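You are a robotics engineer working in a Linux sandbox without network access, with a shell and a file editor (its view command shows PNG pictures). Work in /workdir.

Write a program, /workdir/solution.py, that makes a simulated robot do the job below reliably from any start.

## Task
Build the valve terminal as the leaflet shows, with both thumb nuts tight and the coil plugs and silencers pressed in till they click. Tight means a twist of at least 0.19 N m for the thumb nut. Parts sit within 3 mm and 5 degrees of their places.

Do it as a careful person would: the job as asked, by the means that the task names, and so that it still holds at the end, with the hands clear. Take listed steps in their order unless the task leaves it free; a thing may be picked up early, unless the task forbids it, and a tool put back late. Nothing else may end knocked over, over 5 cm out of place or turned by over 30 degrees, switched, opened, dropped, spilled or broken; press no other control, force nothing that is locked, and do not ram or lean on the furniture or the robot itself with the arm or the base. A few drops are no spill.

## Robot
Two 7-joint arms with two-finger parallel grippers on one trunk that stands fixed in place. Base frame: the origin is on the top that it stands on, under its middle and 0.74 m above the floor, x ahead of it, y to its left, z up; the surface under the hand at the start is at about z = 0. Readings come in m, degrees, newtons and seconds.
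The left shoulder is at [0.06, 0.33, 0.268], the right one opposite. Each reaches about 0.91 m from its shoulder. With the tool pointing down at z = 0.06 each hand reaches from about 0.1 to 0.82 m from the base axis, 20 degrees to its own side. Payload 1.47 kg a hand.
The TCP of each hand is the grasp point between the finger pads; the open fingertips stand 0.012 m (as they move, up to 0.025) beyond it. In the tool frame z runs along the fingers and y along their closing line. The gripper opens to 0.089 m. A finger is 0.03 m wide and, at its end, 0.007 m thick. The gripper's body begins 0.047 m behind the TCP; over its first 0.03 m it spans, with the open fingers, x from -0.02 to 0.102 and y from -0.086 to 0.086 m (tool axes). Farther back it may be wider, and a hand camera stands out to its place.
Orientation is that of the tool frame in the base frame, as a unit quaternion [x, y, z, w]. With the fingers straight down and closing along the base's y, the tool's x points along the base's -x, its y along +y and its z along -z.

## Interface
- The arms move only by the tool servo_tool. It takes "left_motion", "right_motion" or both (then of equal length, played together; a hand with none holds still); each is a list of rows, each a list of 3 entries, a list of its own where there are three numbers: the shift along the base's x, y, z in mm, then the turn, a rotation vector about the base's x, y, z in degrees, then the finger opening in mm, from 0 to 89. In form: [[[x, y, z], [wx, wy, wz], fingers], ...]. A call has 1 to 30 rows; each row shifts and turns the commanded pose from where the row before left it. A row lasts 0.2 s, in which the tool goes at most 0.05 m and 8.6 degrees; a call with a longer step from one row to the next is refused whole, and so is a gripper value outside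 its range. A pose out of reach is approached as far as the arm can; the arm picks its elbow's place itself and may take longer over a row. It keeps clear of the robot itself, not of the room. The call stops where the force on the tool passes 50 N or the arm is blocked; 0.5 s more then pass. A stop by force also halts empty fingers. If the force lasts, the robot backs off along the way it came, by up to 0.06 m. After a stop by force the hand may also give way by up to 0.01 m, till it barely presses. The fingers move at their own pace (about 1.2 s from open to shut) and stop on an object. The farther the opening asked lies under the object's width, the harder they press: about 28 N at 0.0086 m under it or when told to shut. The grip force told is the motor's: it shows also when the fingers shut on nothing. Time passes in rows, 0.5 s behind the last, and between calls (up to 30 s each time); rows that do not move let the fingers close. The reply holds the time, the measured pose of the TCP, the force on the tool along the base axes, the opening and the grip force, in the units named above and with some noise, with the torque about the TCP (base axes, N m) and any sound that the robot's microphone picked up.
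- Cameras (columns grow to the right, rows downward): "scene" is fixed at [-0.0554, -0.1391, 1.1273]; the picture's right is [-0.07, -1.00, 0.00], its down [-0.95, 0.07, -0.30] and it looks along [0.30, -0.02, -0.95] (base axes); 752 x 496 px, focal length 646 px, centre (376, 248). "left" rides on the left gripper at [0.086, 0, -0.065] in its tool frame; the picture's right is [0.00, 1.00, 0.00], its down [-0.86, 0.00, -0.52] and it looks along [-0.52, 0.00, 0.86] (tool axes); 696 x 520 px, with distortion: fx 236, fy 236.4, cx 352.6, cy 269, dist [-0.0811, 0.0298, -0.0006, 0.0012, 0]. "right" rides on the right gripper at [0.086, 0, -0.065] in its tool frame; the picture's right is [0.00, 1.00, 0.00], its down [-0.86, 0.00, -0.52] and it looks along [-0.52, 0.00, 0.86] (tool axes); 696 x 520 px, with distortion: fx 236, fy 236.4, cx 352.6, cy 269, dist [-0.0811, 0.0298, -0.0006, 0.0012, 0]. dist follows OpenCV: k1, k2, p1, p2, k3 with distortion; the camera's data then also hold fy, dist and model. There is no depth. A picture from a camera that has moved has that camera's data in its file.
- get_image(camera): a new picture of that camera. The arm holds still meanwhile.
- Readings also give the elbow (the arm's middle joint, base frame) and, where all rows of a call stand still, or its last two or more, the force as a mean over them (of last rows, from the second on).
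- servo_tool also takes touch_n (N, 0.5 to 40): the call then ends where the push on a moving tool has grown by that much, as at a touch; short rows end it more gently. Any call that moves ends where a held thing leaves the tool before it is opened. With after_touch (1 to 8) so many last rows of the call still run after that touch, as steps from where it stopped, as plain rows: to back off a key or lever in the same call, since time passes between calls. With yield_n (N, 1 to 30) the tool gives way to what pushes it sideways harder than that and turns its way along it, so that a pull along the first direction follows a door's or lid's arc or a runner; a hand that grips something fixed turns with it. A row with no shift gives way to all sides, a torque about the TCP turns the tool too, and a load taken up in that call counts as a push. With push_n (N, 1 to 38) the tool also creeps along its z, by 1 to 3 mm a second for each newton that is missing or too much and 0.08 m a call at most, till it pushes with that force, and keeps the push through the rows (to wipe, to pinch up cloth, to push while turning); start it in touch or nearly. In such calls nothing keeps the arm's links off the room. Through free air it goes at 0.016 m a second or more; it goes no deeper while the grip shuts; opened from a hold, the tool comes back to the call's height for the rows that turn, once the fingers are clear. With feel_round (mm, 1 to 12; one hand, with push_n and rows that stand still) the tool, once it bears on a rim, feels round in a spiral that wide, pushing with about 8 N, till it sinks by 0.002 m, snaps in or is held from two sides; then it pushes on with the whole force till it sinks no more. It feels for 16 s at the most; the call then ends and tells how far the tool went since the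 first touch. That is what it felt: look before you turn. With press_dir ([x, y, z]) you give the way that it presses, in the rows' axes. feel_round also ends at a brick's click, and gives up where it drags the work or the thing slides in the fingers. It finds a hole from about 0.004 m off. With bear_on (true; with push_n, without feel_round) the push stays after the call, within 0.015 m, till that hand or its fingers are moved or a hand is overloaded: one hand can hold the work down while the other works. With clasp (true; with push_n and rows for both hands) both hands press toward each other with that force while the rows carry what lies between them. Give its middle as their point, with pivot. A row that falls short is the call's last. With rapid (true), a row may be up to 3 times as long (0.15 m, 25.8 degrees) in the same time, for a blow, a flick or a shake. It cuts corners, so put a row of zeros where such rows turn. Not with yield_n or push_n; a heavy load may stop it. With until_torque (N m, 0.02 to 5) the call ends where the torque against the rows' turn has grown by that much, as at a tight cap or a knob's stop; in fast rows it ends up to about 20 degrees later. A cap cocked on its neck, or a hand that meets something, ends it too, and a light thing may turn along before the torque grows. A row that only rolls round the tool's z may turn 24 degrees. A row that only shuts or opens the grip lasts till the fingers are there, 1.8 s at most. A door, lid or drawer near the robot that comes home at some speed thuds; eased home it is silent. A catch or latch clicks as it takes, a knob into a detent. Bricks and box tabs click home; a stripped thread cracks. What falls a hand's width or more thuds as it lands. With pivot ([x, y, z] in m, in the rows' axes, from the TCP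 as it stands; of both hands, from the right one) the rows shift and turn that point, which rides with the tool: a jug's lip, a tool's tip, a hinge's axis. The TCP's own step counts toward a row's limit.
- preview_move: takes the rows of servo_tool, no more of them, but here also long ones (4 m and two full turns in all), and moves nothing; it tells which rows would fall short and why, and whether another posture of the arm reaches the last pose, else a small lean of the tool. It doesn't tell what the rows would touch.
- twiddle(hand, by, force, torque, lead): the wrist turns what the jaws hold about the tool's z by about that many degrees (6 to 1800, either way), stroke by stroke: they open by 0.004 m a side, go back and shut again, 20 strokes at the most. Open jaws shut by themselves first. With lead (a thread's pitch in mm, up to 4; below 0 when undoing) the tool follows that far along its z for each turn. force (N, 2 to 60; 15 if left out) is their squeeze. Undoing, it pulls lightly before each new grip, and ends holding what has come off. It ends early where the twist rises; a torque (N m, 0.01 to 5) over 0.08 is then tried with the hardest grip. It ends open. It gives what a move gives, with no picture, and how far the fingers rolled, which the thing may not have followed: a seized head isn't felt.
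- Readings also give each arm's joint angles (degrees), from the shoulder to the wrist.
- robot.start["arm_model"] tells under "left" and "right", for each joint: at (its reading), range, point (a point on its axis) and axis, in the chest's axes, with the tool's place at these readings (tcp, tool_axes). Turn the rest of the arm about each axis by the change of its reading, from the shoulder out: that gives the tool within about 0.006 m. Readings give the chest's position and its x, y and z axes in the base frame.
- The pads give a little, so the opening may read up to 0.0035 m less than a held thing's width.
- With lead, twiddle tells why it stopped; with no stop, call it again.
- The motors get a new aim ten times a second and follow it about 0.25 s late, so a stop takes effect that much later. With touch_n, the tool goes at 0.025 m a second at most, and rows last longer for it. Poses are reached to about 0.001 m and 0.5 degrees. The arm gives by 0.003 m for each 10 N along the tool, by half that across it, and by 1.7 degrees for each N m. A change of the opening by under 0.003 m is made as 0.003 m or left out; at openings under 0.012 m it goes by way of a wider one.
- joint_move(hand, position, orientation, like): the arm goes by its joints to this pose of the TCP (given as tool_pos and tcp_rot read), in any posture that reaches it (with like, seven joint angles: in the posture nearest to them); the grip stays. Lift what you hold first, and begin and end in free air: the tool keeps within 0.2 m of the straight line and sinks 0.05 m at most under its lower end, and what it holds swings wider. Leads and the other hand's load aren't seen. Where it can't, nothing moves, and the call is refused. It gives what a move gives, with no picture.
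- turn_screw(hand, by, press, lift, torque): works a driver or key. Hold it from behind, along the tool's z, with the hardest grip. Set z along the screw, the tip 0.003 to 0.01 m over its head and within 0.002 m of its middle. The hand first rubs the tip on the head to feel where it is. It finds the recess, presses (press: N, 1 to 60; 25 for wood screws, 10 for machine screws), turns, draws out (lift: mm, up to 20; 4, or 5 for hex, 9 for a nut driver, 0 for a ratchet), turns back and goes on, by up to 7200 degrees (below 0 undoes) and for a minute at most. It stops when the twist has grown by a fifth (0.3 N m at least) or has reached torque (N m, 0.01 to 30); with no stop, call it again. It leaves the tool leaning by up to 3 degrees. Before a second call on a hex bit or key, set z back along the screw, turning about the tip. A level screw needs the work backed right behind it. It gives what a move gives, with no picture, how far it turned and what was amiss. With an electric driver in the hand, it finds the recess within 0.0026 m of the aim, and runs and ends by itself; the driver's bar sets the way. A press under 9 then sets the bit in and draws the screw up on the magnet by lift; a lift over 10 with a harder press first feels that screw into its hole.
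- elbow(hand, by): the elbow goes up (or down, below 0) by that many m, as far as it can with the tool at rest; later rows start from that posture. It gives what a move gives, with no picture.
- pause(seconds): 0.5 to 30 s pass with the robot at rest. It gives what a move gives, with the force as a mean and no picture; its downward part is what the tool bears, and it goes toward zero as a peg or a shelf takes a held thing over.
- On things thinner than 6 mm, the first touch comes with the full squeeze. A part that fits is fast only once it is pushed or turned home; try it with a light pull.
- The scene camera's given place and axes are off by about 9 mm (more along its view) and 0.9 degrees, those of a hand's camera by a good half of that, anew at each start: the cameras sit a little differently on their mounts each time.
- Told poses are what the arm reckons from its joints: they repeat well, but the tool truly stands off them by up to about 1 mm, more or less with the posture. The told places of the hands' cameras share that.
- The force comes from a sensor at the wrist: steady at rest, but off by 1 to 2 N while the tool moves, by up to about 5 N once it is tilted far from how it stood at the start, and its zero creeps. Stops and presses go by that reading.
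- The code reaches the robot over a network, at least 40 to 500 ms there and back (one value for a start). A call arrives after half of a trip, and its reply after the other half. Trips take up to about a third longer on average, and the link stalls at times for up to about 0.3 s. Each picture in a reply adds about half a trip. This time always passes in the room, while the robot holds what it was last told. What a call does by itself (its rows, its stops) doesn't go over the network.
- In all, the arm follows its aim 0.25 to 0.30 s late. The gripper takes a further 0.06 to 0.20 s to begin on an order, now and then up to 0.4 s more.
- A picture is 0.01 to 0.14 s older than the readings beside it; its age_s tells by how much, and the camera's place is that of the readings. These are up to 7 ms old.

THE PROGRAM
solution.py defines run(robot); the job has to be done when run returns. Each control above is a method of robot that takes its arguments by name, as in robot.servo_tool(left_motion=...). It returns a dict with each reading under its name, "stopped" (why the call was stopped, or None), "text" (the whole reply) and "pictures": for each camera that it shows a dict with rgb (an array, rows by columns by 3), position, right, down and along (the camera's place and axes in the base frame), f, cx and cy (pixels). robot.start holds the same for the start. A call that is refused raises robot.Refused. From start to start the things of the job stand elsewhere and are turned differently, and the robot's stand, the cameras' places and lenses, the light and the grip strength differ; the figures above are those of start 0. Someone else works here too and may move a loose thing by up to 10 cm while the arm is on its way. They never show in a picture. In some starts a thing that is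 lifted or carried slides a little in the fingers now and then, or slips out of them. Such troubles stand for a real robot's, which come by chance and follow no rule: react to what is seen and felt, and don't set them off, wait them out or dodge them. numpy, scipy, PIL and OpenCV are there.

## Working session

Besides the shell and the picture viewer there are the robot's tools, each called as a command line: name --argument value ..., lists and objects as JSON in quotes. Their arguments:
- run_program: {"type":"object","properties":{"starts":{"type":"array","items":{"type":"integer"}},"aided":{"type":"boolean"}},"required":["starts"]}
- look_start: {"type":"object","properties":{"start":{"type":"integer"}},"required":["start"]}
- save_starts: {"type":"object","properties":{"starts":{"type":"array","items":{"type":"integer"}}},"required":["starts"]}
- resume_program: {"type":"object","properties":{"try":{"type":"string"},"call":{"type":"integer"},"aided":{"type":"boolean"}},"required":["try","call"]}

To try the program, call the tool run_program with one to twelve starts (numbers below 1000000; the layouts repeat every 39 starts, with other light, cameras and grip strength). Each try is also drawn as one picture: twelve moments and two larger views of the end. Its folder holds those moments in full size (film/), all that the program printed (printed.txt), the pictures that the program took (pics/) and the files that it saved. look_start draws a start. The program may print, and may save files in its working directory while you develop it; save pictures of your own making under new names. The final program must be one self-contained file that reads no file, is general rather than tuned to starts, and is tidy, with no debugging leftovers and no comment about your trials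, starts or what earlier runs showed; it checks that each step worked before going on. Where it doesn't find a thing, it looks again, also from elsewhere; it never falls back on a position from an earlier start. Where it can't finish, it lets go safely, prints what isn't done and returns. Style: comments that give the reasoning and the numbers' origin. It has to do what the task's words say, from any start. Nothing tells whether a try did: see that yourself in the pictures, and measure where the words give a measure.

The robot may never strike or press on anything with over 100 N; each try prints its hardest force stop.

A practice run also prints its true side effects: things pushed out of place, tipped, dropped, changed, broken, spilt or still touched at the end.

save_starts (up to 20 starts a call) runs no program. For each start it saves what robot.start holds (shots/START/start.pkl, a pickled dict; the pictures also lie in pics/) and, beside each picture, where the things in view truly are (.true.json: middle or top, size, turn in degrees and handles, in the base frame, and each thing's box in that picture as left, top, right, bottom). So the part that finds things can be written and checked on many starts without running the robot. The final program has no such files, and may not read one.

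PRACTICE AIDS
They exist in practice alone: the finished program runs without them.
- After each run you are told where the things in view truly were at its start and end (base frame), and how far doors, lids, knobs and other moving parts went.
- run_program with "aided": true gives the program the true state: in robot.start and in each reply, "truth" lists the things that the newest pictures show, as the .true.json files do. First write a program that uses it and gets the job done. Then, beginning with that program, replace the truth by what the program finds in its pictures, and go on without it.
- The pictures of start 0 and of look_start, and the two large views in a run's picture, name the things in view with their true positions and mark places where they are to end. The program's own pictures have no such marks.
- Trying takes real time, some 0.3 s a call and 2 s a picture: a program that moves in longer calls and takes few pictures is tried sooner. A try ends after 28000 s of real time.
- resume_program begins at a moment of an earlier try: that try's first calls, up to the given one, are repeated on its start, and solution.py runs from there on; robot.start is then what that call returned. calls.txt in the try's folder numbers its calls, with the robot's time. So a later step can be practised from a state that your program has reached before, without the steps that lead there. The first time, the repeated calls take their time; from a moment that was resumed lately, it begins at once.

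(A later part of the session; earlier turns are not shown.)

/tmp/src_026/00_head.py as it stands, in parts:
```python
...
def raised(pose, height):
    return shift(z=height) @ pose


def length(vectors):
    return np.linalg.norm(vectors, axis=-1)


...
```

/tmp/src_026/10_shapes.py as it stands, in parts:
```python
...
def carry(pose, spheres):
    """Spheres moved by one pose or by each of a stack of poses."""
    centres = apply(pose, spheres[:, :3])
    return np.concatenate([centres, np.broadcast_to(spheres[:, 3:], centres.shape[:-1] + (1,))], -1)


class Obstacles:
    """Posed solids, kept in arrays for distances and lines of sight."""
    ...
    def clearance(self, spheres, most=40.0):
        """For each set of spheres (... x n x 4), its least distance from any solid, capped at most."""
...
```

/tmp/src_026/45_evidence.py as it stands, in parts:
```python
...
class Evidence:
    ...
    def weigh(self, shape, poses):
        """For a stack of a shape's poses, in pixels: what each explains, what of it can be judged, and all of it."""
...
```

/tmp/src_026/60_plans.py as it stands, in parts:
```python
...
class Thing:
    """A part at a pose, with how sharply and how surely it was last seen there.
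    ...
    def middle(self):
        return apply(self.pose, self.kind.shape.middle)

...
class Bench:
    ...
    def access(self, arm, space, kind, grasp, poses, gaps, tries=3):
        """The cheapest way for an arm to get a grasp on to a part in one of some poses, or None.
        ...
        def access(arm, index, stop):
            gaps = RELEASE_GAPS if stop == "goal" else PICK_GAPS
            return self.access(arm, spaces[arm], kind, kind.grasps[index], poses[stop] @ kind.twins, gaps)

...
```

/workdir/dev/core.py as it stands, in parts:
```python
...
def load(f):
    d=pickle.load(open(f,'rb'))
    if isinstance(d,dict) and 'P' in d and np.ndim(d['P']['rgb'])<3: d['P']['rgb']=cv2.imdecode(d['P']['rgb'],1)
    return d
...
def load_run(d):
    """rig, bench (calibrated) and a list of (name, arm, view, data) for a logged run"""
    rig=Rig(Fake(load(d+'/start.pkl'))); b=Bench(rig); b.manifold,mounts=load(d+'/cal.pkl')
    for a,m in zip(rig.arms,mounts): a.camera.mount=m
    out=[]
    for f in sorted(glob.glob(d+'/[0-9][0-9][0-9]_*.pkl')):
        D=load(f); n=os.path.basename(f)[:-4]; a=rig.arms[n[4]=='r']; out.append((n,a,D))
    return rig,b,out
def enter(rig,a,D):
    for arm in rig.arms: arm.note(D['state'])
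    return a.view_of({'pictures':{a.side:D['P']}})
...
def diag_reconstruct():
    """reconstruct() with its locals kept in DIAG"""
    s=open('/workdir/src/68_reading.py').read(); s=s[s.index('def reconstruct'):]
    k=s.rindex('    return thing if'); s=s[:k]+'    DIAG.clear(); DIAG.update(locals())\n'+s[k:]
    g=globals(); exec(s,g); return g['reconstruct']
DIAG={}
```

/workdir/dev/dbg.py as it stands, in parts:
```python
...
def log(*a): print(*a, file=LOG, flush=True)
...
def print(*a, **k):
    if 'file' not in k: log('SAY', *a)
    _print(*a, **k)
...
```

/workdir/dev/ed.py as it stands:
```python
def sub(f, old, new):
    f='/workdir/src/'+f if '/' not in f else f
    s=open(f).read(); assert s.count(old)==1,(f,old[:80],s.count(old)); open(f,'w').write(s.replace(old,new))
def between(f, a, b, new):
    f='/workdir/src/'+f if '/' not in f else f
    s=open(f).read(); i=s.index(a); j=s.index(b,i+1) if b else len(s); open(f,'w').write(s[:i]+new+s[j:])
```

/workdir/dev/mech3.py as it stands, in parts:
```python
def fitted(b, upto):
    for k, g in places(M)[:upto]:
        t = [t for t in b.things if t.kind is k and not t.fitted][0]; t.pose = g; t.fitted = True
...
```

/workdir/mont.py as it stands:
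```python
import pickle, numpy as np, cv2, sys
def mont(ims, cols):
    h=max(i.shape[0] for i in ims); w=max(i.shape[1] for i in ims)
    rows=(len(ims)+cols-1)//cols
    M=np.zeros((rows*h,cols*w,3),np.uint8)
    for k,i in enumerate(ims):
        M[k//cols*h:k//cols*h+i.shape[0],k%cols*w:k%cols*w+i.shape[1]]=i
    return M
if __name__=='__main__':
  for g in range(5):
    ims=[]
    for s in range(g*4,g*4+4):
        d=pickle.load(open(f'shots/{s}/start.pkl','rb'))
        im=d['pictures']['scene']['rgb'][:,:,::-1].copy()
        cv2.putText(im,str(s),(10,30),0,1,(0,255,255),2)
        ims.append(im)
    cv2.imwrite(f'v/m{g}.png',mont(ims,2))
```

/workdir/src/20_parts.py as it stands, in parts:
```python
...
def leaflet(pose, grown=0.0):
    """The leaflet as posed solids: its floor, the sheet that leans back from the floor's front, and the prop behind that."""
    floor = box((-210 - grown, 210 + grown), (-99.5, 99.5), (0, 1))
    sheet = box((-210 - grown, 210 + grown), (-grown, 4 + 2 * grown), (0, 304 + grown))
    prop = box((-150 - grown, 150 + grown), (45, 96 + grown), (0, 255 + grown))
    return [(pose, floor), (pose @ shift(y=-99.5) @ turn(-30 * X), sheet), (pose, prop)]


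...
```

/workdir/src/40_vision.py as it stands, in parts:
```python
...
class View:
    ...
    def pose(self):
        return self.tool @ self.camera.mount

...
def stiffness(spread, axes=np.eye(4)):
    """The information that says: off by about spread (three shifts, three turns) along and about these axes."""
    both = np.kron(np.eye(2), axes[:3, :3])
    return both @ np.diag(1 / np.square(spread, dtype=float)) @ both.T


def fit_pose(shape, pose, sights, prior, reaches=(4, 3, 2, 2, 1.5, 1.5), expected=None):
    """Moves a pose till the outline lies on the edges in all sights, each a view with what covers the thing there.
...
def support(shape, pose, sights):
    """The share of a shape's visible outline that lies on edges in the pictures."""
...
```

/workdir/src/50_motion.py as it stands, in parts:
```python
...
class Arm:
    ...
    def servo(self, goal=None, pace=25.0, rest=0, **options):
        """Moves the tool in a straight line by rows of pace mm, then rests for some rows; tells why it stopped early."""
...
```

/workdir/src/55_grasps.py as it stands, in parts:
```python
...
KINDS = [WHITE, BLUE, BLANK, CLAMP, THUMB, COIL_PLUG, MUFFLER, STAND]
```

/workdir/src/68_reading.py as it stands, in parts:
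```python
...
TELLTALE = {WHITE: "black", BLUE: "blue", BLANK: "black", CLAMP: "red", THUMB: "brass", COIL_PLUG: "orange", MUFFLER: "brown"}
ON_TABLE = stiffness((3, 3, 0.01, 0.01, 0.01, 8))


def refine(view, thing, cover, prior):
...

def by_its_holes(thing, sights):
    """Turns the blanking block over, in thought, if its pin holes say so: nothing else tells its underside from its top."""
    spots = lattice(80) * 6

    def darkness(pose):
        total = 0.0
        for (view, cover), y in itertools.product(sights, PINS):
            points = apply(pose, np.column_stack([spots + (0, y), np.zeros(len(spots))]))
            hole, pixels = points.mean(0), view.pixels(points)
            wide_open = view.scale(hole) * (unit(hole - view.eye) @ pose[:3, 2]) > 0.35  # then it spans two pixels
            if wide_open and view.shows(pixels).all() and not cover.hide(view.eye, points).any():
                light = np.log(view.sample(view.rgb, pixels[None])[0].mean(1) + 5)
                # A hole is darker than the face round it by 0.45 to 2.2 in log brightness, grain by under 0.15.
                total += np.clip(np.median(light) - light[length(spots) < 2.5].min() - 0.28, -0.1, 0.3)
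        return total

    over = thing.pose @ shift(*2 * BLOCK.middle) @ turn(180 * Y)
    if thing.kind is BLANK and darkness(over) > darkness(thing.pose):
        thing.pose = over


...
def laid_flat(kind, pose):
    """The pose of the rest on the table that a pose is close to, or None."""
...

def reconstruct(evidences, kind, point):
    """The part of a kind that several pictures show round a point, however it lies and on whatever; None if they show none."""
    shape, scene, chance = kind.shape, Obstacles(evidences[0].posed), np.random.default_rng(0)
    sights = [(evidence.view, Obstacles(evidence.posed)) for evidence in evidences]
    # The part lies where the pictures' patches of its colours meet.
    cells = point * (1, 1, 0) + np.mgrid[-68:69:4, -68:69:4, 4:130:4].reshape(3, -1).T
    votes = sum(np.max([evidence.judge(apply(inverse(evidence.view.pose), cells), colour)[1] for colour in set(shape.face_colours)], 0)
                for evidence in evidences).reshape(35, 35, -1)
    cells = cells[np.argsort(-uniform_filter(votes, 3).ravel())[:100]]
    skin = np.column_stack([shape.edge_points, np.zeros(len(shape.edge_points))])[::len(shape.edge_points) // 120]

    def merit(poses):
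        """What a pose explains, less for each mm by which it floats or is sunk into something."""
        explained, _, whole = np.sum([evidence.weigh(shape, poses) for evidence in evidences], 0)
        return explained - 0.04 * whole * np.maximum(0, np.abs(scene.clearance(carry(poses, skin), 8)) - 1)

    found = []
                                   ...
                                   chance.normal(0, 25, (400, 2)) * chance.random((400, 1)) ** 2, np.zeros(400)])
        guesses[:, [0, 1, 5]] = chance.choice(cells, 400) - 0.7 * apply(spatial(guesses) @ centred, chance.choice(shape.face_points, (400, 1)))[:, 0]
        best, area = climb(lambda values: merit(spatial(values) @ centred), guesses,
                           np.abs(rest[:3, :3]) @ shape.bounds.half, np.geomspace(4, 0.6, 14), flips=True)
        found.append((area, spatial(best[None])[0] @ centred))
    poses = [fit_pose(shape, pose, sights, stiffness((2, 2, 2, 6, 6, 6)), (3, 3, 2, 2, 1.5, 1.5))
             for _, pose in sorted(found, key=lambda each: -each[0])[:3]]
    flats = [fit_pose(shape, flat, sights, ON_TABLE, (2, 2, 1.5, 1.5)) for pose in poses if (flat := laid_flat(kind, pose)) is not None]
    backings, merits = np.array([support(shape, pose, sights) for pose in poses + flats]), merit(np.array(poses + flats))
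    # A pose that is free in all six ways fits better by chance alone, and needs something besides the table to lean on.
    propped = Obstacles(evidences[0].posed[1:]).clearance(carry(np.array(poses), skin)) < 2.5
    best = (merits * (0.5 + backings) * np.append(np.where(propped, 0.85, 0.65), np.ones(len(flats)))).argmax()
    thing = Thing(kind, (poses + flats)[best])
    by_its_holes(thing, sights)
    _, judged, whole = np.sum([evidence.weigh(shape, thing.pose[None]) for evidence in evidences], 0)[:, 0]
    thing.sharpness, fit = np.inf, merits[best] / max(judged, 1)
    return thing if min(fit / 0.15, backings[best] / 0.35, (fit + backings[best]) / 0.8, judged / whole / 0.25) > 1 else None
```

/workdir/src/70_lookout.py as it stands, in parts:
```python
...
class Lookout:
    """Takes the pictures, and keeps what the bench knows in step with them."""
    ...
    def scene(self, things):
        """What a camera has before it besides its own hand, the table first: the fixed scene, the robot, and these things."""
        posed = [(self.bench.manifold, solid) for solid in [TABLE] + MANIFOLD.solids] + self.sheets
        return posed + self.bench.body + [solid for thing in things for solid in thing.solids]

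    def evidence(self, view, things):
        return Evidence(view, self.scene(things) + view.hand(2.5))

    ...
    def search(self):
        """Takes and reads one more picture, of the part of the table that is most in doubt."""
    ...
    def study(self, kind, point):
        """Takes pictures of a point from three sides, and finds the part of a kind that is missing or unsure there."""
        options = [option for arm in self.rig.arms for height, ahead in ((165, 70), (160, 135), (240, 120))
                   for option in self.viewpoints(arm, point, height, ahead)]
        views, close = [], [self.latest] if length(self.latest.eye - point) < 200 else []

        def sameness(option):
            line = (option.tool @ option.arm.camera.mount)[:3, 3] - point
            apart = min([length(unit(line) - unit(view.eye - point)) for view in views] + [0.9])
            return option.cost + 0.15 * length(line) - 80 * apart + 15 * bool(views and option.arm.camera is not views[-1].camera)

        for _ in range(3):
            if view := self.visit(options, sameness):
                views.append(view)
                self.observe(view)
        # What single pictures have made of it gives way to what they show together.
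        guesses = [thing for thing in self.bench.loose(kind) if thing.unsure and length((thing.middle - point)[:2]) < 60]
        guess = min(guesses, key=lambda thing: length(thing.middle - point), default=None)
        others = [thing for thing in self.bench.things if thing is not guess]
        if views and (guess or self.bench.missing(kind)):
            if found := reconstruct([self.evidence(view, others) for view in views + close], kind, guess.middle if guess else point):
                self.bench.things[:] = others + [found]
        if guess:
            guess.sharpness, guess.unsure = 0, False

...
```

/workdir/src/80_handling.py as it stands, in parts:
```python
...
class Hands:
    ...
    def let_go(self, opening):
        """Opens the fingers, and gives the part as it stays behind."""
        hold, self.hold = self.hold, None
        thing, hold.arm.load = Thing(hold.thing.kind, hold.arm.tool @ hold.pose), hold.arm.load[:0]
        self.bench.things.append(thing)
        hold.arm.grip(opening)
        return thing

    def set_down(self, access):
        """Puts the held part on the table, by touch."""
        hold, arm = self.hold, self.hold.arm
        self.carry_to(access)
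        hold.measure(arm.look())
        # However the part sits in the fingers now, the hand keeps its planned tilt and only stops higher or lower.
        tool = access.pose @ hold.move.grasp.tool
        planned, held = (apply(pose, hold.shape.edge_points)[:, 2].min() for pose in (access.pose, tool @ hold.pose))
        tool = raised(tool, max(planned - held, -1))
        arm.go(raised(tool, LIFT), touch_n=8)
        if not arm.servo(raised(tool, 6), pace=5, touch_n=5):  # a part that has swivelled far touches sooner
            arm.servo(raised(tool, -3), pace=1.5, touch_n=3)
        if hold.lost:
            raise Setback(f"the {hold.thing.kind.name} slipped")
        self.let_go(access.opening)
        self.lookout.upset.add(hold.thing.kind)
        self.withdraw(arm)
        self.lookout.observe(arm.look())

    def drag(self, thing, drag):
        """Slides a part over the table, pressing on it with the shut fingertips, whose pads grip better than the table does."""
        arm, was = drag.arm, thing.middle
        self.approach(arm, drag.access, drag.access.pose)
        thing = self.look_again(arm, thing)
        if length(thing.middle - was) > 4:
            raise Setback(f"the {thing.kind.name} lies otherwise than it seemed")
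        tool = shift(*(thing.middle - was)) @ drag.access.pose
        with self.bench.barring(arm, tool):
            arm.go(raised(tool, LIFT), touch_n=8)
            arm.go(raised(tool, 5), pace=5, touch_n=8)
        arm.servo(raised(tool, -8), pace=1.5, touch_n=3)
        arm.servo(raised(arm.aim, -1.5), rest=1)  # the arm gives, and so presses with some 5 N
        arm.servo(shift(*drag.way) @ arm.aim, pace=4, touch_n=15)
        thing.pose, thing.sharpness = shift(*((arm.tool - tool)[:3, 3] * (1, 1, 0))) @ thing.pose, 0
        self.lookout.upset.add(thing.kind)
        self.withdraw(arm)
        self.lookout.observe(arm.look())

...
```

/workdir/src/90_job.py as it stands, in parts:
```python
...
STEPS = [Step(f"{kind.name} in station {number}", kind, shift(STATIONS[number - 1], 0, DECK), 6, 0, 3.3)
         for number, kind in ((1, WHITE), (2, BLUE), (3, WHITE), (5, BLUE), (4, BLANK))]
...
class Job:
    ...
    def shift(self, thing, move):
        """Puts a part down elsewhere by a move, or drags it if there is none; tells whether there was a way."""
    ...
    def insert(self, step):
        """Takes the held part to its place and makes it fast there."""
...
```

```bash
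cd /workdir && for d in runs/027_*; do echo $d; grep -E "push_n': (22|30|36|2)[,}]" $d/log.txt | sed -E "s/.*servo . \{'push_n': ([0-9]+)[^}]*\} \[ *([-0-9.]+) +([-0-9.]+) +([-0-9.]+) *\] F \[([^]]*)\].*dR \[[^]]*\](.*)/\1 \2 \3 \4 \6/" | awk '{ if ($1==2) {printf "-> dxy %.1f z %.1f %s | ", sqrt(($2-x)^2+($3-y)^2), $4, ($5!=""?"SNAP":"")} else {x=$2;y=$3; printf "%s: z %.1f %s ", $1, $4, ($5!=""?"SNAP":"")} } END {print ""}'; done
```

```text
runs/027_start39
22: z 132.9 SNAP -> dxy 2.3 z 133.3  | 22: z 133.5 SNAP -> dxy 2.5 z 133.2  | 22: z 137.0  -> dxy 5.5 z 134.1 SNAP | 22: z 136.9  -> dxy 5.0 z 133.4 SNAP | 22: z 106.2 SNAP -> dxy 3.6 z 106.5  | 22: z 106.3 SNAP -> dxy 4.4 z 106.5  | 
runs/027_start45
22: z 133.5 SNAP -> dxy 2.2 z 133.5  | 22: z 133.1 SNAP -> dxy 3.6 z 133.5  | 22: z 137.3  -> dxy 4.4 z 136.4  | 30: z 133.0 SNAP -> dxy 5.8 z 133.3  | 22: z 133.1 SNAP -> dxy 4.0 z 133.2  | 22: z 106.6 SNAP -> dxy 4.5 z 106.6  | 22: z 106.4 SNAP -> dxy 5.1 z 106.5  | 
runs/027_start46
22: z 133.2 SNAP -> dxy 2.5 z 133.1  | 22: z 132.9 SNAP -> dxy 3.4 z 133.5  | 22: z 133.4 SNAP -> dxy 2.5 z 133.3  | 22: z 132.8 SNAP -> dxy 2.4 z 133.3  | 22: z 106.3 SNAP -> dxy 3.9 z 106.3  | 22: z 106.5 SNAP -> dxy 4.6 z 106.5  | 
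runs/027_start47
22: z 136.8  -> dxy 5.1 z 133.4 SNAP | 22: z 132.7 SNAP -> dxy 3.8 z 133.2  | 22: z 132.9 SNAP -> dxy 2.8 z 133.0  | 22: z 132.8 SNAP -> dxy 4.3 z 132.8  | 22: z 106.1 SNAP -> dxy 5.0 z 106.2  | 22: z 106.1 SNAP -> dxy 4.9 z 106.3  | 
runs/027_start48
22: z 133.5 SNAP -> dxy 4.3 z 134.0  | 22: z 133.8 SNAP -> dxy 3.6 z 134.1  | 22: z 133.6 SNAP -> dxy 2.5 z 133.7  | 22: z 133.2 SNAP -> dxy 5.0 z 133.7  | 22: z 107.1 SNAP -> dxy 3.9 z 107.1  | 22: z 107.3  -> dxy 4.9 z 107.3  | 
runs/027_start49
22: z 137.0  -> dxy 5.1 z 136.9  | 30: z 135.7  -> dxy 8.2 z 133.2 SNAP | 22: z 132.8 SNAP -> dxy 3.3 z 133.3  | 22: z 132.8 SNAP -> dxy 4.1 z 133.1  | 22: z 132.7 SNAP -> dxy 3.8 z 133.0  | 22: z 106.1 SNAP -> dxy 4.2 z 106.4  | 22: z 106.0 SNAP -> dxy 5.2 z 106.1  | 
runs/027_start53
22: z 133.7 SNAP -> dxy 3.6 z 133.7  | 22: z 133.3 SNAP -> dxy 3.3 z 133.4  | 22: z 133.3 SNAP -> dxy 2.5 z 133.4  | 22: z 133.4 SNAP -> dxy 4.0 z 133.5  | 22: z 106.9 SNAP -> dxy 4.0 z 107.1  | 22: z 106.6 SNAP -> dxy 4.5 z 106.6  | 
runs/027_start54
22: z 132.8 SNAP -> dxy 3.1 z 133.2  | 22: z 132.9 SNAP -> dxy 3.5 z 133.0  | 22: z 133.2 SNAP -> dxy 4.4 z 133.3  | 22: z 135.0  -> dxy 5.5 z 134.2 SNAP | 22: z 106.2 SNAP -> dxy 2.9 z 106.2  | 
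runs/027_start55

runs/027_start56
22: z 135.3  -> dxy 5.0 z 133.0 SNAP | 22: z 133.3 SNAP -> dxy 4.2 z 133.4  | 22: z 133.1 SNAP -> dxy 4.4 z 133.6  | 22: z 132.5 SNAP -> dxy 3.9 z 132.8  | 22: z 105.7 SNAP -> dxy 4.6 z 105.8  | 22: z 106.4 SNAP -> dxy 4.4 z 106.8  | 
runs/027_start57
22: z 135.8 SNAP -> dxy 4.2 z 133.0 SNAP | 22: z 133.1 SNAP -> dxy 3.5 z 133.4 SNAP | 22: z 133.3 SNAP -> dxy 1.6 z 133.3 SNAP | 
runs/027_start58
22: z 136.4  -> dxy 5.8 z 133.6 SNAP | 22: z 133.1 SNAP -> dxy 3.2 z 133.4  | 22: z 133.1 SNAP -> dxy 3.2 z 133.6  | 22: z 133.0  -> dxy 3.8 z 133.3  | 22: z 106.6 SNAP -> dxy 4.2 z 106.6  | 22: z 106.3 SNAP -> dxy 4.9 z 106.2  | 
```

```bash
cd /workdir && grep -n "DRAG" runs/027_*/log.txt | cut -c1-200; n=$(grep -n "DRAG" runs/027_start57/log.txt | head -1 | cut -d: -f1); sed -n "$((n)),$((n+30))p" runs/027_start57/log.txt | grep -v " joint " | cut -c1-300
```

```text
runs/027_start53/log.txt:969:DRAG silencer [ 418. -167.   10.] left way [-14.  69.   0.] tool z [ 0.  0. -1.] cost 17
runs/027_start53/log.txt:1039:DRAG silencer [  65. -207.    8.] left way [58. 39.  0.] tool z [-0.61 -0.35 -0.71] cost 16
runs/027_start53/log.txt:1114:DRAG silencer [  76. -202.    8.] left way [58. 39.  0.] tool z [-0.61 -0.35 -0.71] cost 15
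runs/027_start53/log.txt:1156:DRAG silencer [  82. -199.    8.] left way [58. 39.  0.] tool z [-0.61 -0.35 -0.71] cost 15
runs/027_start53/log.txt:1195:DRAG silencer [  89. -196.    8.] left way [58. 39.  0.] tool z [-0.61 -0.35 -0.71] cost 15
runs/027_start53/log.txt:1234:DRAG silencer [  95. -193.    8.] left way [69. 14.  0.] tool z [-0.61 -0.35 -0.71] cost 16
runs/027_start54/log.txt:953:DRAG silencer [ 348. -172.    8.] right way [-39. -58.   0.] tool z [ 0.  0. -1.] cost 33
runs/027_start56/log.txt:700:DRAG coil plug [ 162. -372.    9.] left way [ 69. -14.   0.] tool z [-0.61 -0.35 -0.71] cost 19
runs/027_start57/log.txt:46:DRAG coil plug [357. 115.   9.] left way [ 69. -14.   0.] tool z [ 0.  0. -1.] cost 20
runs/027_start57/log.txt:816:DRAG coil plug [  56. -149.    7.] left way [20. -4.  0.] tool z [-0.37 -0.21 -0.91] cost 17
DRAG coil plug [357. 115.   9.] left way [ 69. -14.   0.] tool z [ 0.  0. -1.] cost 20
  #35 101s servo l  [290.2 634.  193.2] F [-0.3 -0.3  0. ] w 0.0 T [ 0.04 -0.04  0.01] q [-51 -14  -2 138  -1  57  38] dR    
  #40 PIC 009_l by look_again
   obs 15 things 2.8s  +coil (358,115,9|177,90 s1.2 t2.5)
  #41 110s servo l {'touch_n': 8} [366.9 103.6  68.2] F [-0.3 -0.2  0.1] w 0.0 T [ 0.02 -0.03  0.  ] q [ 35   0   2 147   0  33   7] dR    
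  #42 112s servo l {'touch_n': 8} [366.3 104.5  48.6] F [-0.3 -0.2  0.2] w 0.0 T [ 0.03 -0.03  0.  ] q [ 35   4   2 147   0  29   7] dR    
  #43 114s servo l {'touch_n': 3} [366.7 103.9  42.2] F [-0.4 -0.1  0.8] w 0.0 T [ 0.02 -0.04  0.01] q [ 35   5   2 147   0  28   7] dR  stopped in row 7 (left hand): the force on the tool changed by as much  
  #44 115s servo l  [366.8 103.8  42.1] F [-0.8  0.2  2.9] w 0.0 T [ 0.02 -0.03  0.01] q [ 35   5   2 147   0  28   7] dR    
  #45 118s servo l {'touch_n': 15} [404.4  95.5  42.1] F [-0.3  0.3  1. ] w 0.0 T [ 0.01 -0.03  0.  ] q [ 33  10   1 140   0  30   5] dR  stopped in row 12 (left hand): the force on the tool passed its limit  {'stops so far': '1, the hardest at 50 N'} 
  #46 119s servo l  [404.2  96.1  67.1] F [-0.3 -0.1  0. ] w 0.0 T [ 0.01 -0.04  0.  ] q [ 33   6   1 139   0  35   4] dR   {'stops so far': '1, the hardest at 50 N'} 
  #47 120s servo l  [404.   95.7 102.2] F [-0.5 -0.2  0.1] w 0.0 T [ 0.04 -0.05  0.  ] q [ 33   2   1 138   0  41   4] dR   {'stops so far': '1, the hardest at 50 N'} 
  #48 PIC 010_l by drag
   obs 15 things 5.1s -coil (396,106,9|177,90 s0.0 t2.5) +coil (387,107,9|-179,90 s0.8 t2.4?)
   truth after [('l plug', array([30. , -7.6,  0.2]), 89.0, 90)]
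AGAIN making room 120s
PICK white valve [227. 327.  30.] left STAGE to [420.  10.   0.] cost 20 39 15 real 301
  #49 126s servo l  [404.1  95.6 102. ] F [-0.4 -0.1  0. ] w 34.0 T [ 0.02 -0.04  0.  ] q [ 33   2   1 138   0  41   4] dR   {'stops so far': '1, the hardest at 50 N'} 
  #53 PIC 011_l by look_again
   obs 15 things 2.7s  +white(227,327,30|9,0 s1.3 t2.6)
  #54 135s servo l  [225.1 340.4 102.6] F [-0.2 -0.4  0.3] w 34.0 T [0.05 0.   0.04] q [   3  -25  -66  167   19   70 -146] dR   {'stops so far': '1, the hardest at 50 N'} 
  #55 138s servo l {'touch_n': 8} [225.4 339.8  52.8] F [-0.1 -0.4  0.2] w 34.0 T [0.06 0.   0.04] q [  42  -15 -103  165   27   62 -159] dR   {'stops so far': '1, the hardest at 50 N'} 
  #56 140s servo l {'touch_n': 8} [225.  339.4  27.4] F [-0.1 -0.3  0.2] w 34.0 T [0.05 0.   0.04] q [  54  -24 -118  165   18   54 -155] dR   {'stops so far': '1, the hardest at 50 N'} 
  #57 PIC 012_l by pick
   low 0.82 [ 0.26  0.2  -0.05] truth [(' valve', array([-0.7,  0.2,  0.4]), 9.0, 0)]
```

```bash
cd /workdir && grep -h "^SAY" runs/027_*/log.txt | cut -c1-150 | sed -E 's/in station [0-9]//; s/(left|right) //' | sort | uniq -c | sort -rn; grep -c REFUSED runs/027_*/log.txt; grep -h REFUSED runs/027_*/log.txt | cut -c1-260 | head -20
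```

```text
      5 SAY fitting the thumb nut: there is no way to get hold of the thumb nut
      5 SAY fitting the silencer: the hand did not get through (stopped in row 3 (left hand): the held thing left the tool)
      5 SAY fitting the coil plug : there is no way to get hold of the coil plug
      3 SAY fitting the silencer: the silencer is not between the fingers
      3 SAY fitting the silencer: the robot refuses the way
      2 SAY fitting the silencer: the silencer lies otherwise than it seemed
      1 SAY real 3297 cpu 286 sim 2358 calls 1043 pics 205 fitted 13
      1 SAY real 2953 cpu 270 sim 2050 calls 998 pics 171 fitted 14
      1 SAY real 2789 cpu 175 sim 1938 calls 831 pics 134 fitted 14
      1 SAY real 2614 cpu 170 sim 1828 calls 775 pics 124 fitted 14
      1 SAY real 2508 cpu 147 sim 1712 calls 704 pics 119 fitted 14
      1 SAY real 2492 cpu 139 sim 1653 calls 690 pics 113 fitted 14
      1 SAY real 2451 cpu 156 sim 1703 calls 689 pics 112 fitted 14
      1 SAY real 2444 cpu 149 sim 1704 calls 717 pics 117 fitted 14
      1 SAY real 2398 cpu 137 sim 1562 calls 725 pics 119 fitted 14
      1 SAY real 2278 cpu 135 sim 1571 calls 682 pics 112 fitted 14
      1 SAY real 2227 cpu 159 sim 1444 calls 632 pics 107 fitted 11
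      1 SAY real 1212 cpu 139 sim 768 calls 364 pics 69 fitted 7
      1 SAY making room: the clamp bar is not between the fingers
      1 SAY fitting the thumb nut: the thumb nut is not seen on its place
      1 SAY fitting the thumb nut: the thumb nut is not between the fingers
      1 SAY fitting the silencer: the hand did not get through (stopped in row 3 (right hand): the force on the tool changed by as much as was asked)
      1 SAY fitting the silencer: the hand did not get through (stopped in row 1 (left hand): the held thing left the tool)
      1 SAY fitting the silencer: the fingers did not close on the silencer as they should
      1 SAY fitting the silencer: the arm was stopped on its way
      1 SAY fitting the silencer: no free way for the arm
      1 SAY fitting the coil plug : the coil plug lies otherwise than it seemed
      1 SAY fitting the coil plug : the coil plug does not sit well in the fingers
      1 SAY fitting the coil plug : no free way for the arm
      1 SAY fitting the clamp bar: the clamp bar is not seen on its place
      1 SAY fitting the blue valve : the hand did not get through (stopped in row 3 (hand): the held thing left the tool)
      1 SAY fitting the blue valve : the blue valve is not between the fingers
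      1 SAY fitting the blue valve : the blue valve is no longer there
      1 SAY fitting the blue valve : the blue valve does not sit well in the fingers
      1 SAY fitting the blue valve : the blue valve does not go in
      1 SAY Stopped: fitting the thumb nut does not succeed. Not done: fitting the right thumb nut, tightening the right thumb nut, tightening the left 
      1 SAY Stopped: fitting the silencer does not succeed. Not done: fitting the right silencer, pressing in the right silencer.
      1 SAY Stopped: fitting the coil plug  does not succeed. Not done: fitting the coil plug in station 5, pressing in the coil plug in station 5
runs/027_start39/log.txt:0
runs/027_start45/log.txt:0
runs/027_start46/log.txt:0
runs/027_start47/log.txt:0
runs/027_start48/log.txt:1
runs/027_start49/log.txt:0
runs/027_start53/log.txt:12
runs/027_start54/log.txt:0
runs/027_start55/log.txt:0
runs/027_start56/log.txt:3
runs/027_start57/log.txt:0
runs/027_start58/log.txt:1
   REFUSED joint_move it found no way there; nothing moved [124. -35.  43. 119. -62.  99. 143.]
   REFUSED joint_move it found no way there; nothing moved [ -16.   64.   94.  157.  -47.  125. -137.]
   REFUSED joint_move it found no way there; nothing moved [ -37.   48.   99.  153.  -40.  131. -134.]
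   REFUSED joint_move it found no way there; nothing moved [ -18.   71.   99.  153.  -45.  127. -140.]
   REFUSED joint_move it found no way there; nothing moved [ -24.   71.  109.  153.  -41.  129. -143.]
   REFUSED joint_move it found no way there; nothing moved [ 58. -65.  46. 159.  17.  98.  97.]
   REFUSED joint_move it found no way there; nothing moved [ 58. -39.  82. 160.  12.  84. 140.]
   REFUSED joint_move it found no way there; nothing moved [ 58. -39.  82. 160.  12.  84. 140.]
   REFUSED joint_move it found no way there; nothing moved [ 58. -39.  82. 160.  12.  84. 140.]
   REFUSED joint_move it found no way there; nothing moved [  64.  -23.  -75.  165.    7.   79. -153.]
   REFUSED joint_move it found no way there; nothing moved [  64.  -23.  -75.  165.    7.   79. -153.]
   REFUSED joint_move it found no way there; nothing moved [  64.  -23.  -75.  165.    7.   79. -153.]
   REFUSED joint_move it found no way there; nothing moved [  64.  -23.  -75.  165.    7.   79. -153.]
   REFUSED joint_move it found no way there; nothing moved [-22. -24.  69. 165.  -6.  78. 151.]
   REFUSED joint_move it found no way there; nothing moved [-22. -24.  69. 165.  -6.  78. 151.]
   REFUSED joint_move it found no way there; nothing moved [-22. -24.  69. 165.  -6.  78. 151.]
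   REFUSED joint_move it found no way there; nothing moved [ 74. -64.  35.  56. -22.  43. 162.]
```

```bash
cd /workdir && cp -r src /tmp/src_027 && cat > /tmp/e1.py <<'E'
import sys; sys.path.insert(0,'dev')
from ed import *
# --- set_down lays the part flat
sub('src/80_handling.py','''        self.let_go(access.opening)
        self.lookout.upset.add(hold.thing.kind)
''','''        thing = self.let_go(access.opening)
        if (flat := laid_flat(thing.kind, thing.pose)) is not None:  # let go, it settles
            thing.pose = flat
        self.lookout.upset.add(thing.kind)
''')
# --- drag
sub('src/80_handling.py','''        arm.servo(raised(tool, -8), pace=1.5, touch_n=3)
        arm.servo(raised(arm.aim, -1.5), rest=1)  # the arm gives, and so presses with some 5 N
        arm.servo(shift(*drag.way) @ arm.aim, pace=4, touch_n=15)
''','''        push, stretches = max(1, arm.force[2] + 5), round(length(drag.way) / 10)
        arm.servo(raised(tool, -8), pace=1.5, touch_n=3)
        level = arm.tool[2, 3]
        arm.servo(rest=2, push_n=push, press_dir=[0, 0, -1])
        for _ in range(stretches):
            stopped = arm.servo(shift(*drag.way / stretches) @ arm.aim, pace=3, touch_n=15, push_n=push, press_dir=[0, 0, -1])
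            if stopped or abs(arm.tool[2, 3] - level) > 4:  # the part tumbles, or the fingertips have left it
                break
''')
# --- reconstruct with places
sub('src/68_reading.py','''def reconstruct(evidences, kind, point):
    """The part of a kind that several pictures show round a point, however it lies and on whatever; None if they show none."""
''','''def reconstruct(evidences, kind, point, places):
    """The part of a kind that several pictures show round a point, however it lies and on whatever; None if they show none.

    The places are the poses in which such parts are fitted.
    """
''')
sub('src/68_reading.py','''    def merit(poses):
        """What a pose explains, less for each mm by which it floats or is sunk into something."""
        explained, _, whole = np.sum([evidence.weigh(shape, poses) for evidence in evidences], 0)
        return explained - 0.04 * whole * np.maximum(0, np.abs(scene.clearance(carry(poses, skin), 8)) - 1)
''','''    def merit(poses, loose=True):
        """What a pose explains, less for each mm by which a loose part floats or is sunk into something."""
        explained, _, whole = np.sum([evidence.weigh(shape, poses) for evidence in evidences], 0)
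        return explained - 0.04 * whole * loose * np.maximum(0, np.abs(scene.clearance(carry(poses, skin), 8)) - 1)
''')
between('src/68_reading.py','''    backings, merits = np.array([support(shape, pose, sights) for pose in poses + flats])''','''    by_its_holes(thing, sights)
    _, judged''','''    placed = [fit_pose(shape, raised(place, height), sights, ON_PLACE, (3, 2, 2, 1.5, 1.5))
              for place in places if length((place[:3, 3] - point)[:2]) < 70 for height in (0, 4)]
    # A pose that is free in all six ways fits better by chance alone, and needs something besides the table to lean on.
    propped = Obstacles(evidences[0].posed[1:]).clearance(carry(np.array(poses), skin)) < 2.5
    odds, poses = np.append(np.where(propped, 0.85, 0.65), np.ones(len(flats + placed))), np.array(poses + flats + placed)
    backings = np.array([support(shape, pose, sights) for pose in poses])
    merits = merit(poses, np.arange(len(poses)) < len(poses) - len(placed))
    best = (odds * merits * (0.5 + backings)).argmax()
    thing = Thing(kind, poses[best])
''')
sub('src/68_reading.py','''ON_TABLE = stiffness((3, 3, 0.01, 0.01, 0.01, 8))
''','''ON_TABLE = stiffness((3, 3, 0.01, 0.01, 0.01, 8))
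ON_PLACE = stiffness((1, 1, 3, 0.5, 0.5, 0.5))
''')
sub('src/70_lookout.py','''            if found := reconstruct([self.evidence(view, others) for view in views + close], kind, guess.middle if guess else point):
''','''            evidences = [self.evidence(view, others) for view in views + close]
            places = [self.bench.manifold @ step.place for step in STEPS if step.kind is kind]
            if found := reconstruct(evidences, kind, guess.middle if guess else point, places):
''')
E
python /tmp/e1.py; cat dev/ed.py; sed -n '/^def reconstruct/,$p' src/68_reading.py | tail -22; cat dev/t51.py
```

```text
def sub(f, old, new):
    f='/workdir/src/'+f if '/' not in f else f
    s=open(f).read(); assert s.count(old)==1,(f,old[:80],s.count(old)); open(f,'w').write(s.replace(old,new))
def between(f, a, b, new):
    f='/workdir/src/'+f if '/' not in f else f
    s=open(f).read(); i=s.index(a); j=s.index(b,i+1) if b else len(s); open(f,'w').write(s[:i]+new+s[j:])
        guesses = np.column_stack([np.zeros((400, 2)), np.linspace(0, 360, 400),
                                   chance.normal(0, 25, (400, 2)) * chance.random((400, 1)) ** 2, np.zeros(400)])
        guesses[:, [0, 1, 5]] = chance.choice(cells, 400) - 0.7 * apply(spatial(guesses) @ centred, chance.choice(shape.face_points, (400, 1)))[:, 0]
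        best, area = climb(lambda values: merit(spatial(values) @ centred), guesses,
                           np.abs(rest[:3, :3]) @ shape.bounds.half, np.geomspace(4, 0.6, 14), flips=True)
        found.append((area, spatial(best[None])[0] @ centred))
    poses = [fit_pose(shape, pose, sights, stiffness((2, 2, 2, 6, 6, 6)), (3, 3, 2, 2, 1.5, 1.5))
             for _, pose in sorted(found, key=lambda each: -each[0])[:3]]
    flats = [fit_pose(shape, flat, sights, ON_TABLE, (2, 2, 1.5, 1.5)) for pose in poses if (flat := laid_flat(kind, pose)) is not None]
    placed = [fit_pose(shape, raised(place, height), sights, ON_PLACE, (3, 2, 2, 1.5, 1.5))
              for place in places if length((place[:3, 3] - point)[:2]) < 70 for height in (0, 4)]
    # A pose that is free in all six ways fits better by chance alone, and needs something besides the table to lean on.
    propped = Obstacles(evidences[0].posed[1:]).clearance(carry(np.array(poses), skin)) < 2.5
    odds, poses = np.append(np.where(propped, 0.85, 0.65), np.ones(len(flats + placed))), np.array(poses + flats + placed)
    backings = np.array([support(shape, pose, sights) for pose in poses])
    merits = merit(poses, np.arange(len(poses)) < len(poses) - len(placed))
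    best = (odds * merits * (0.5 + backings)).argmax()
    thing = Thing(kind, poses[best])
    by_its_holes(thing, sights)
    _, judged, whole = np.sum([evidence.weigh(shape, thing.pose[None]) for evidence in evidences], 0)[:, 0]
    thing.sharpness, fit = np.inf, merits[best] / max(judged, 1)
    return thing if min(fit / 0.15, backings[best] / 0.35, (fit + backings[best]) / 0.8, judged / whole / 0.25) > 1 else None
from core import *
# reconstruct known things from the logged views nearest to them
KK={k.name:k for k in KINDS}
reconstruct=diag_reconstruct(); ims=[]
d='runs/'+sys.argv[1]; rig,b,out=load_run(d); lo=Lookout(b); lo.sheets=leaflet(load(d+'/tent.pkl'),8)
def mk(t):
    x=Thing(KK[t[0]],t[1]); x.fitted=t[2]; return x
for i0 in eval(sys.argv[2]):
  things=[mk(t) for t in out[i0][2]['things']]
  sig=lambda D:[(u['name'],1000*np.array(u['centre'])) for u in D['truth'] or []]
  for th in things:
    if th.kind is STAND or (len(sys.argv)>3 and not th.fitted): continue
    c=[]
    for n,a,D in out[max(0,i0-12):i0+12]:
        if D['hold']: continue
        tr=[p for nm,p in sig(D) if length(p-th.middle)<6]
        if tr:
            v=enter(rig,a,D); r=length(v.eye-th.middle)
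            if r<330: c.append((r,n,a,D,v,tr[0]))
    ch=[]
    while c and len(ch)<3:
        x=min(c,key=lambda x:x[0]*0.15-80*min([length(unit(x[4].eye-th.middle)-unit(y[4].eye-th.middle)) for y in ch]+[0.9])); ch.append(x); c=[y for y in c if y is not x]
    if len(ch)<3: continue
    ev=[]
    for r,n,a,D,v,tr in ch:
        enter(rig,a,D); ev.append(lo.evidence(v,[mk(t) for t in D['things'] or out[i0][2]['things'] if length(mk(t).middle-th.middle)>8]))
    t0=time.time(); f=reconstruct(ev,th.kind,th.middle+np.random.normal(0,15,3))
    g=DIAG['thing']; print('ok' if f else 'NONE',np.round(g.gap_to(th.pose),1),'fit %.2f back %.2f share %.2f'%(DIAG['fit'],DIAG['backings'][DIAG['best']],DIAG['judged']/DIAG['whole']),'merit',DIAG['merits'].round(),DIAG['backings'],'true',DIAG['merit'](th.pose[None]).round(),round(support(th.kind.shape,th.pose,DIAG['sights']),2))
    ims+=[label(overlay(e.view,[(g.kind.shape,g.pose)],2,th.middle,(130,110)),th.kind.name[:8]+(' ok' if f else ' NONE')) for e in ev]
    print('     ',th.kind.name,th.fitted,[(x[1],round(x[0])) for x in ch],f and (np.round(f.gap_to(th.pose),1),(f.middle-ch[0][5]).round(1),f.pose[2,:3].round(2)),'%.1fs'%(time.time()-t0),flush=True)
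cv2.imwrite('v/out%s.png'%(len(sys.argv)>3),mont(ims,6))
```

```bash
cd /workdir && cat > dev/t61.py <<'E'
from core import *
import re
# replay the STUDY lines of logs
KK={k.name:k for k in KINDS}
reconstruct=diag_reconstruct()
def mk(t):
    x=Thing(KK[t[0]],t[1]); x.fitted=t[2]; return x
for run in sys.argv[1:]:
    d='runs/'+run; L=open(d+'/log.txt').read().split('\n')
    if not any(l.startswith('STUDY') for l in L): continue
    rig,b,out=load_run(d); lo=Lookout(b); lo.sheets=leaflet(load(d+'/tent.pkl'),8); pics=[]
    for l in L:
        m=re.search(r'PIC (\d+_.)',l)
        if m: pics.append(m.group(1))
        m=re.match(r'STUDY (.*?) \[(.*?)\] (\d) views -> (.*)',l)
        if not m: continue
        kind=KK[m.group(1)]; point=np.array(m.group(2).split(),float); n=int(m.group(3))
        sel=[o for o in out if o[0] in pics[-n:]]
        i=out.index(sel[-1]) if False else [o[0] for o in out].index(sel[-1][0])
        things=[mk(t) for t in out[min(i+1,len(out)-1)][2]['things']]
        mine=[t for t in things if t.kind is kind and not t.fitted and length((t.middle-point)[:2])<100]
        if mine: things.remove(min(mine,key=lambda t:length(t.middle-point)))
        mine=[t for t in things if t.kind is kind and t.fitted and not any(u[2] and length(u[1][:3,3]-t.pose[:3,3])<1 for u in sel[-1][2]['things'])]
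        for t in mine: things.remove(t)
        ev=[lo.evidence(enter(rig,a,D),things) for _,a,D in sel]
        f=reconstruct(ev,kind,point,[b.manifold@s.place for s in STEPS if s.kind is kind])
        g=DIAG['thing']; tr=[(1000*np.array(u['centre'])-g.middle,u['tilt']) for u in sel[-1][2]['truth'] or [] if kind.name[-4:] in u['name']]
        tr=min(tr,key=lambda t:length(t[0])) if tr else None
        print(run[-2:],kind.name,point,'ok' if f else 'NONE',g.middle.round(),'up',g.pose[2,:3].round(2),'err',tr and (tr[0].round(1),tr[1]),'best',DIAG['best'],'placed',len(DIAG['placed']),(DIAG['odds']*DIAG['merits']*(0.5+DIAG['backings'])).round(),'| was',m.group(4)[:40],flush=True)
E
OMP_NUM_THREADS=1 python dev/t61.py 027_start54 027_start53 2>&1 | cut -c1-260
```

```text
54 silencer [ 344. -177.    8.] ok [ 345. -178.    8.] up [-0.26  0.96 -0.05] err (array([-0.6, -1.4, -0.5]), 93) best 3 placed 0 [1178. 1125. 1122. 1731. 1710. 1706.] | was (array([ 344.6, -177.6,    8.5]), 'up', 
54 silencer [274. 111.  53.] ok [236.  69.  57.] up [ 0. -0.  1.] err (array([-1.1, -0.1,  0.4]), 0) best 3 placed 2 [ 852.  526.  148. 1797. 1078.] | was (array([235.6,  72.1,  56.6]), 'up', arr
54 silencer [236.  72.  57.] ok [235.  69.  57.] up [ 0. -0.  1.] err (array([-0.3,  0.4,  0.2]), 0) best 3 placed 2 [1786. 1656.  964. 3394. 1983.] | was (array([237.6,  70.6,  56.4]), 'up', arr
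54 silencer [277. 110.  52.] ok [235.  68.  57.] up [0. 0. 1.] err (array([-0.1,  0.6,  0. ]), 0) best 3 placed 2 [1837. 1770.  703. 3614. 2122.] | was (array([238.5,  69.9,  57.3]), 'up', arr
54 silencer [239.  70.  57.] ok [235.  69.  57.] up [ 0. -0.  1.] err (array([-0.3,  0.4,  0. ]), 0) best 3 placed 2 [1689. 1774.  857. 3267. 1892.] | was (array([237.9,  72.4,  56.8]), 'up', arr
54 silencer [238.  72.  57.] ok [235.  68.  57.] up [ 0. -0.  1.] err (array([-0.2,  0.5, -0. ]), 0) best 3 placed 2 [1760.  835.  774. 3413. 2134.] | was (array([233.1,  67.1,  57.3]), 'up', arr
54 silencer [263.  92.  37.] ok [235.  68.  57.] up [-0. -0.  1.] err (array([-0. ,  0.7,  0.1]), 0) best 3 placed 2 [1319. 1062.  399. 2893. 1785.] | was (array([231.5,  66.4,  55.7]), 'up', arr
54 silencer [265.  88.  36.] ok [235.  68.  57.] up [-0. -0.  1.] err (array([-0.1,  0.8,  0.2]), 0) best 3 placed 2 [1406. 1255.  306. 2796. 1995.] | was (array([233.2,  68.3,  57.3]), 'up', arr
54 silencer [270.  98.  36.] ok [235.  68.  57.] up [-0. -0.  1.] err (array([-0.1,  0.7, -0. ]), 0) best 3 placed 2 [1481. 1242.  264. 3006. 1898.] | was None 2s truth [(' valve', array([11.3, 4
54 silencer [209.  89.  40.] ok [235.  69.  57.] up [-0.  0.  1.] err (array([-0.4,  0.3,  0.5]), 0) best 3 placed 2 [1673. 1539.  428. 2310. 1551.] | was None 1s truth [('mb nut', array([29.2, 2
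54 silencer [249.  29.  12.] ok [235.  69.  57.] up [0. 0. 1.] err (array([-0.3,  0.4,  0.2]), 0) best 3 placed 2 [1674. 1511.  771. 2993. 1733.] | was None 2s truth [('lencer', array([-13.6, 
54 silencer [161.  17.   8.] ok [233.  70.  58.] up [-0.   -0.22  0.98] err (array([ 2. , -0.8, -1. ]), 0) best 0 placed 0 [1143.  470.  483.] | was (array([232.6,  70.4,  57.7]), 'up', arr
54 silencer [279. 104.  36.] ok [235.  68.  57.] up [-0. -0.  1.] err (array([-0.1,  0.6,  0.1]), 0) best 3 placed 2 [1498.  886.  357. 2976. 1760.] | was (array([232.2,  66.2,  56.4]), 'up', arr
53 blue valve [161. 134.  30.] ok [160. 133.  30.] up [ 0. -0.  1.] err (array([ 0.9, -1. ,  0.4]), 0) best 4 placed 0 [2577. 2603. 2494. 3592. 3671. 3513.] | was (array([160.1, 133.1,  29.6]), 'up', arr
53 blue valve [397. 151.  30.] ok [399. 151.  30.] up [-0.  0.  1.] err (array([-1.3,  0.2,  0.4]), 0) best 3 placed 0 [3821. 3794. 1268. 5520. 5466. 2152.] | was (array([399.3, 150.8,  29.6]), 'up', arr
53 thumb nut [289. 193.  84.] ok [288. 193.  81.] up [-0. -0.  1.] err (array([-0.2, -1.2, -0.2]), 0) best 4 placed 2 [1687. 2339. 1623. 2308. 2489.] | was (array([287.7, 193.3,  81.2]), 'up', arr
53 silencer [ 419. -168.    8.] ok [ 418. -167.   10.] up [-0.38  0.93 -0.05] err (array([-1.2, -0.2, -1.9]), 93) best 0 placed 0 [1960. 1895. 1915. 1942. 1914. 1959.] | was (array([ 418. , -167.3,   10.4]), 'up', 
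53 silencer [  76. -203.    8.] ok [  76. -202.    8.] up [-0.96  0.26 -0.05] err (array([-1.3, -0.9, -0.5]), 93) best 4 placed 0 [1193. 1161. 1055. 1747. 1846. 1632.] | was (array([  76.4, -202.1,    8.5]), 'up', 
53 silencer [  82. -200.    8.] ok [  82. -199.    8.] up [-0.86  0.5  -0.05] err (array([-1. , -0.8, -0.5]), 93) best 5 placed 0 [1154. 1231. 1167. 1751. 1727. 1776.] | was (array([  82.1, -198.6,    8.5]), 'up', 
53 silencer [  88. -198.    8.] ok [  89. -197.    8.] up [-0.86  0.5  -0.05] err (array([-0.7, -1.4, -0.5]), 93) best 3 placed 0 [1134. 1167. 1160. 1858. 1753. 1690.] | was (array([  88.8, -196.5,    8.5]), 'up', 
53 silencer [  94. -196.    8.] ok [  95. -194.    8.] up [ 1.   -0.   -0.05] err (array([-0.9, -1.3, -0.5]), 93) best 5 placed 0 [1078. 1167. 1138. 1738. 1768. 1806.] | was (array([  94.9, -193.5,    8.5]), 'up', 
53 silencer [ 105. -195.    8.] ok [ 105. -194.    8.] up [-0.96  0.26 -0.05] err (array([ 0.1, -0.7, -0.5]), 93) best 4 placed 0 [1197. 1097.  999. 1702. 1737. 1665.] | was (array([ 105. , -194.3,    8.5]), 'up', 
53 silencer [ 107. -193.    8.] ok [ 108. -190.    8.] up [ 0.   -1.   -0.05] err (array([-0.6, -1.1, -0.5]), 93) best 4 placed 0 [ 868.  893.  638. 1359. 1401.  999.] | was (array([ 107.6, -189.9,    8.5]), 'up', 
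```

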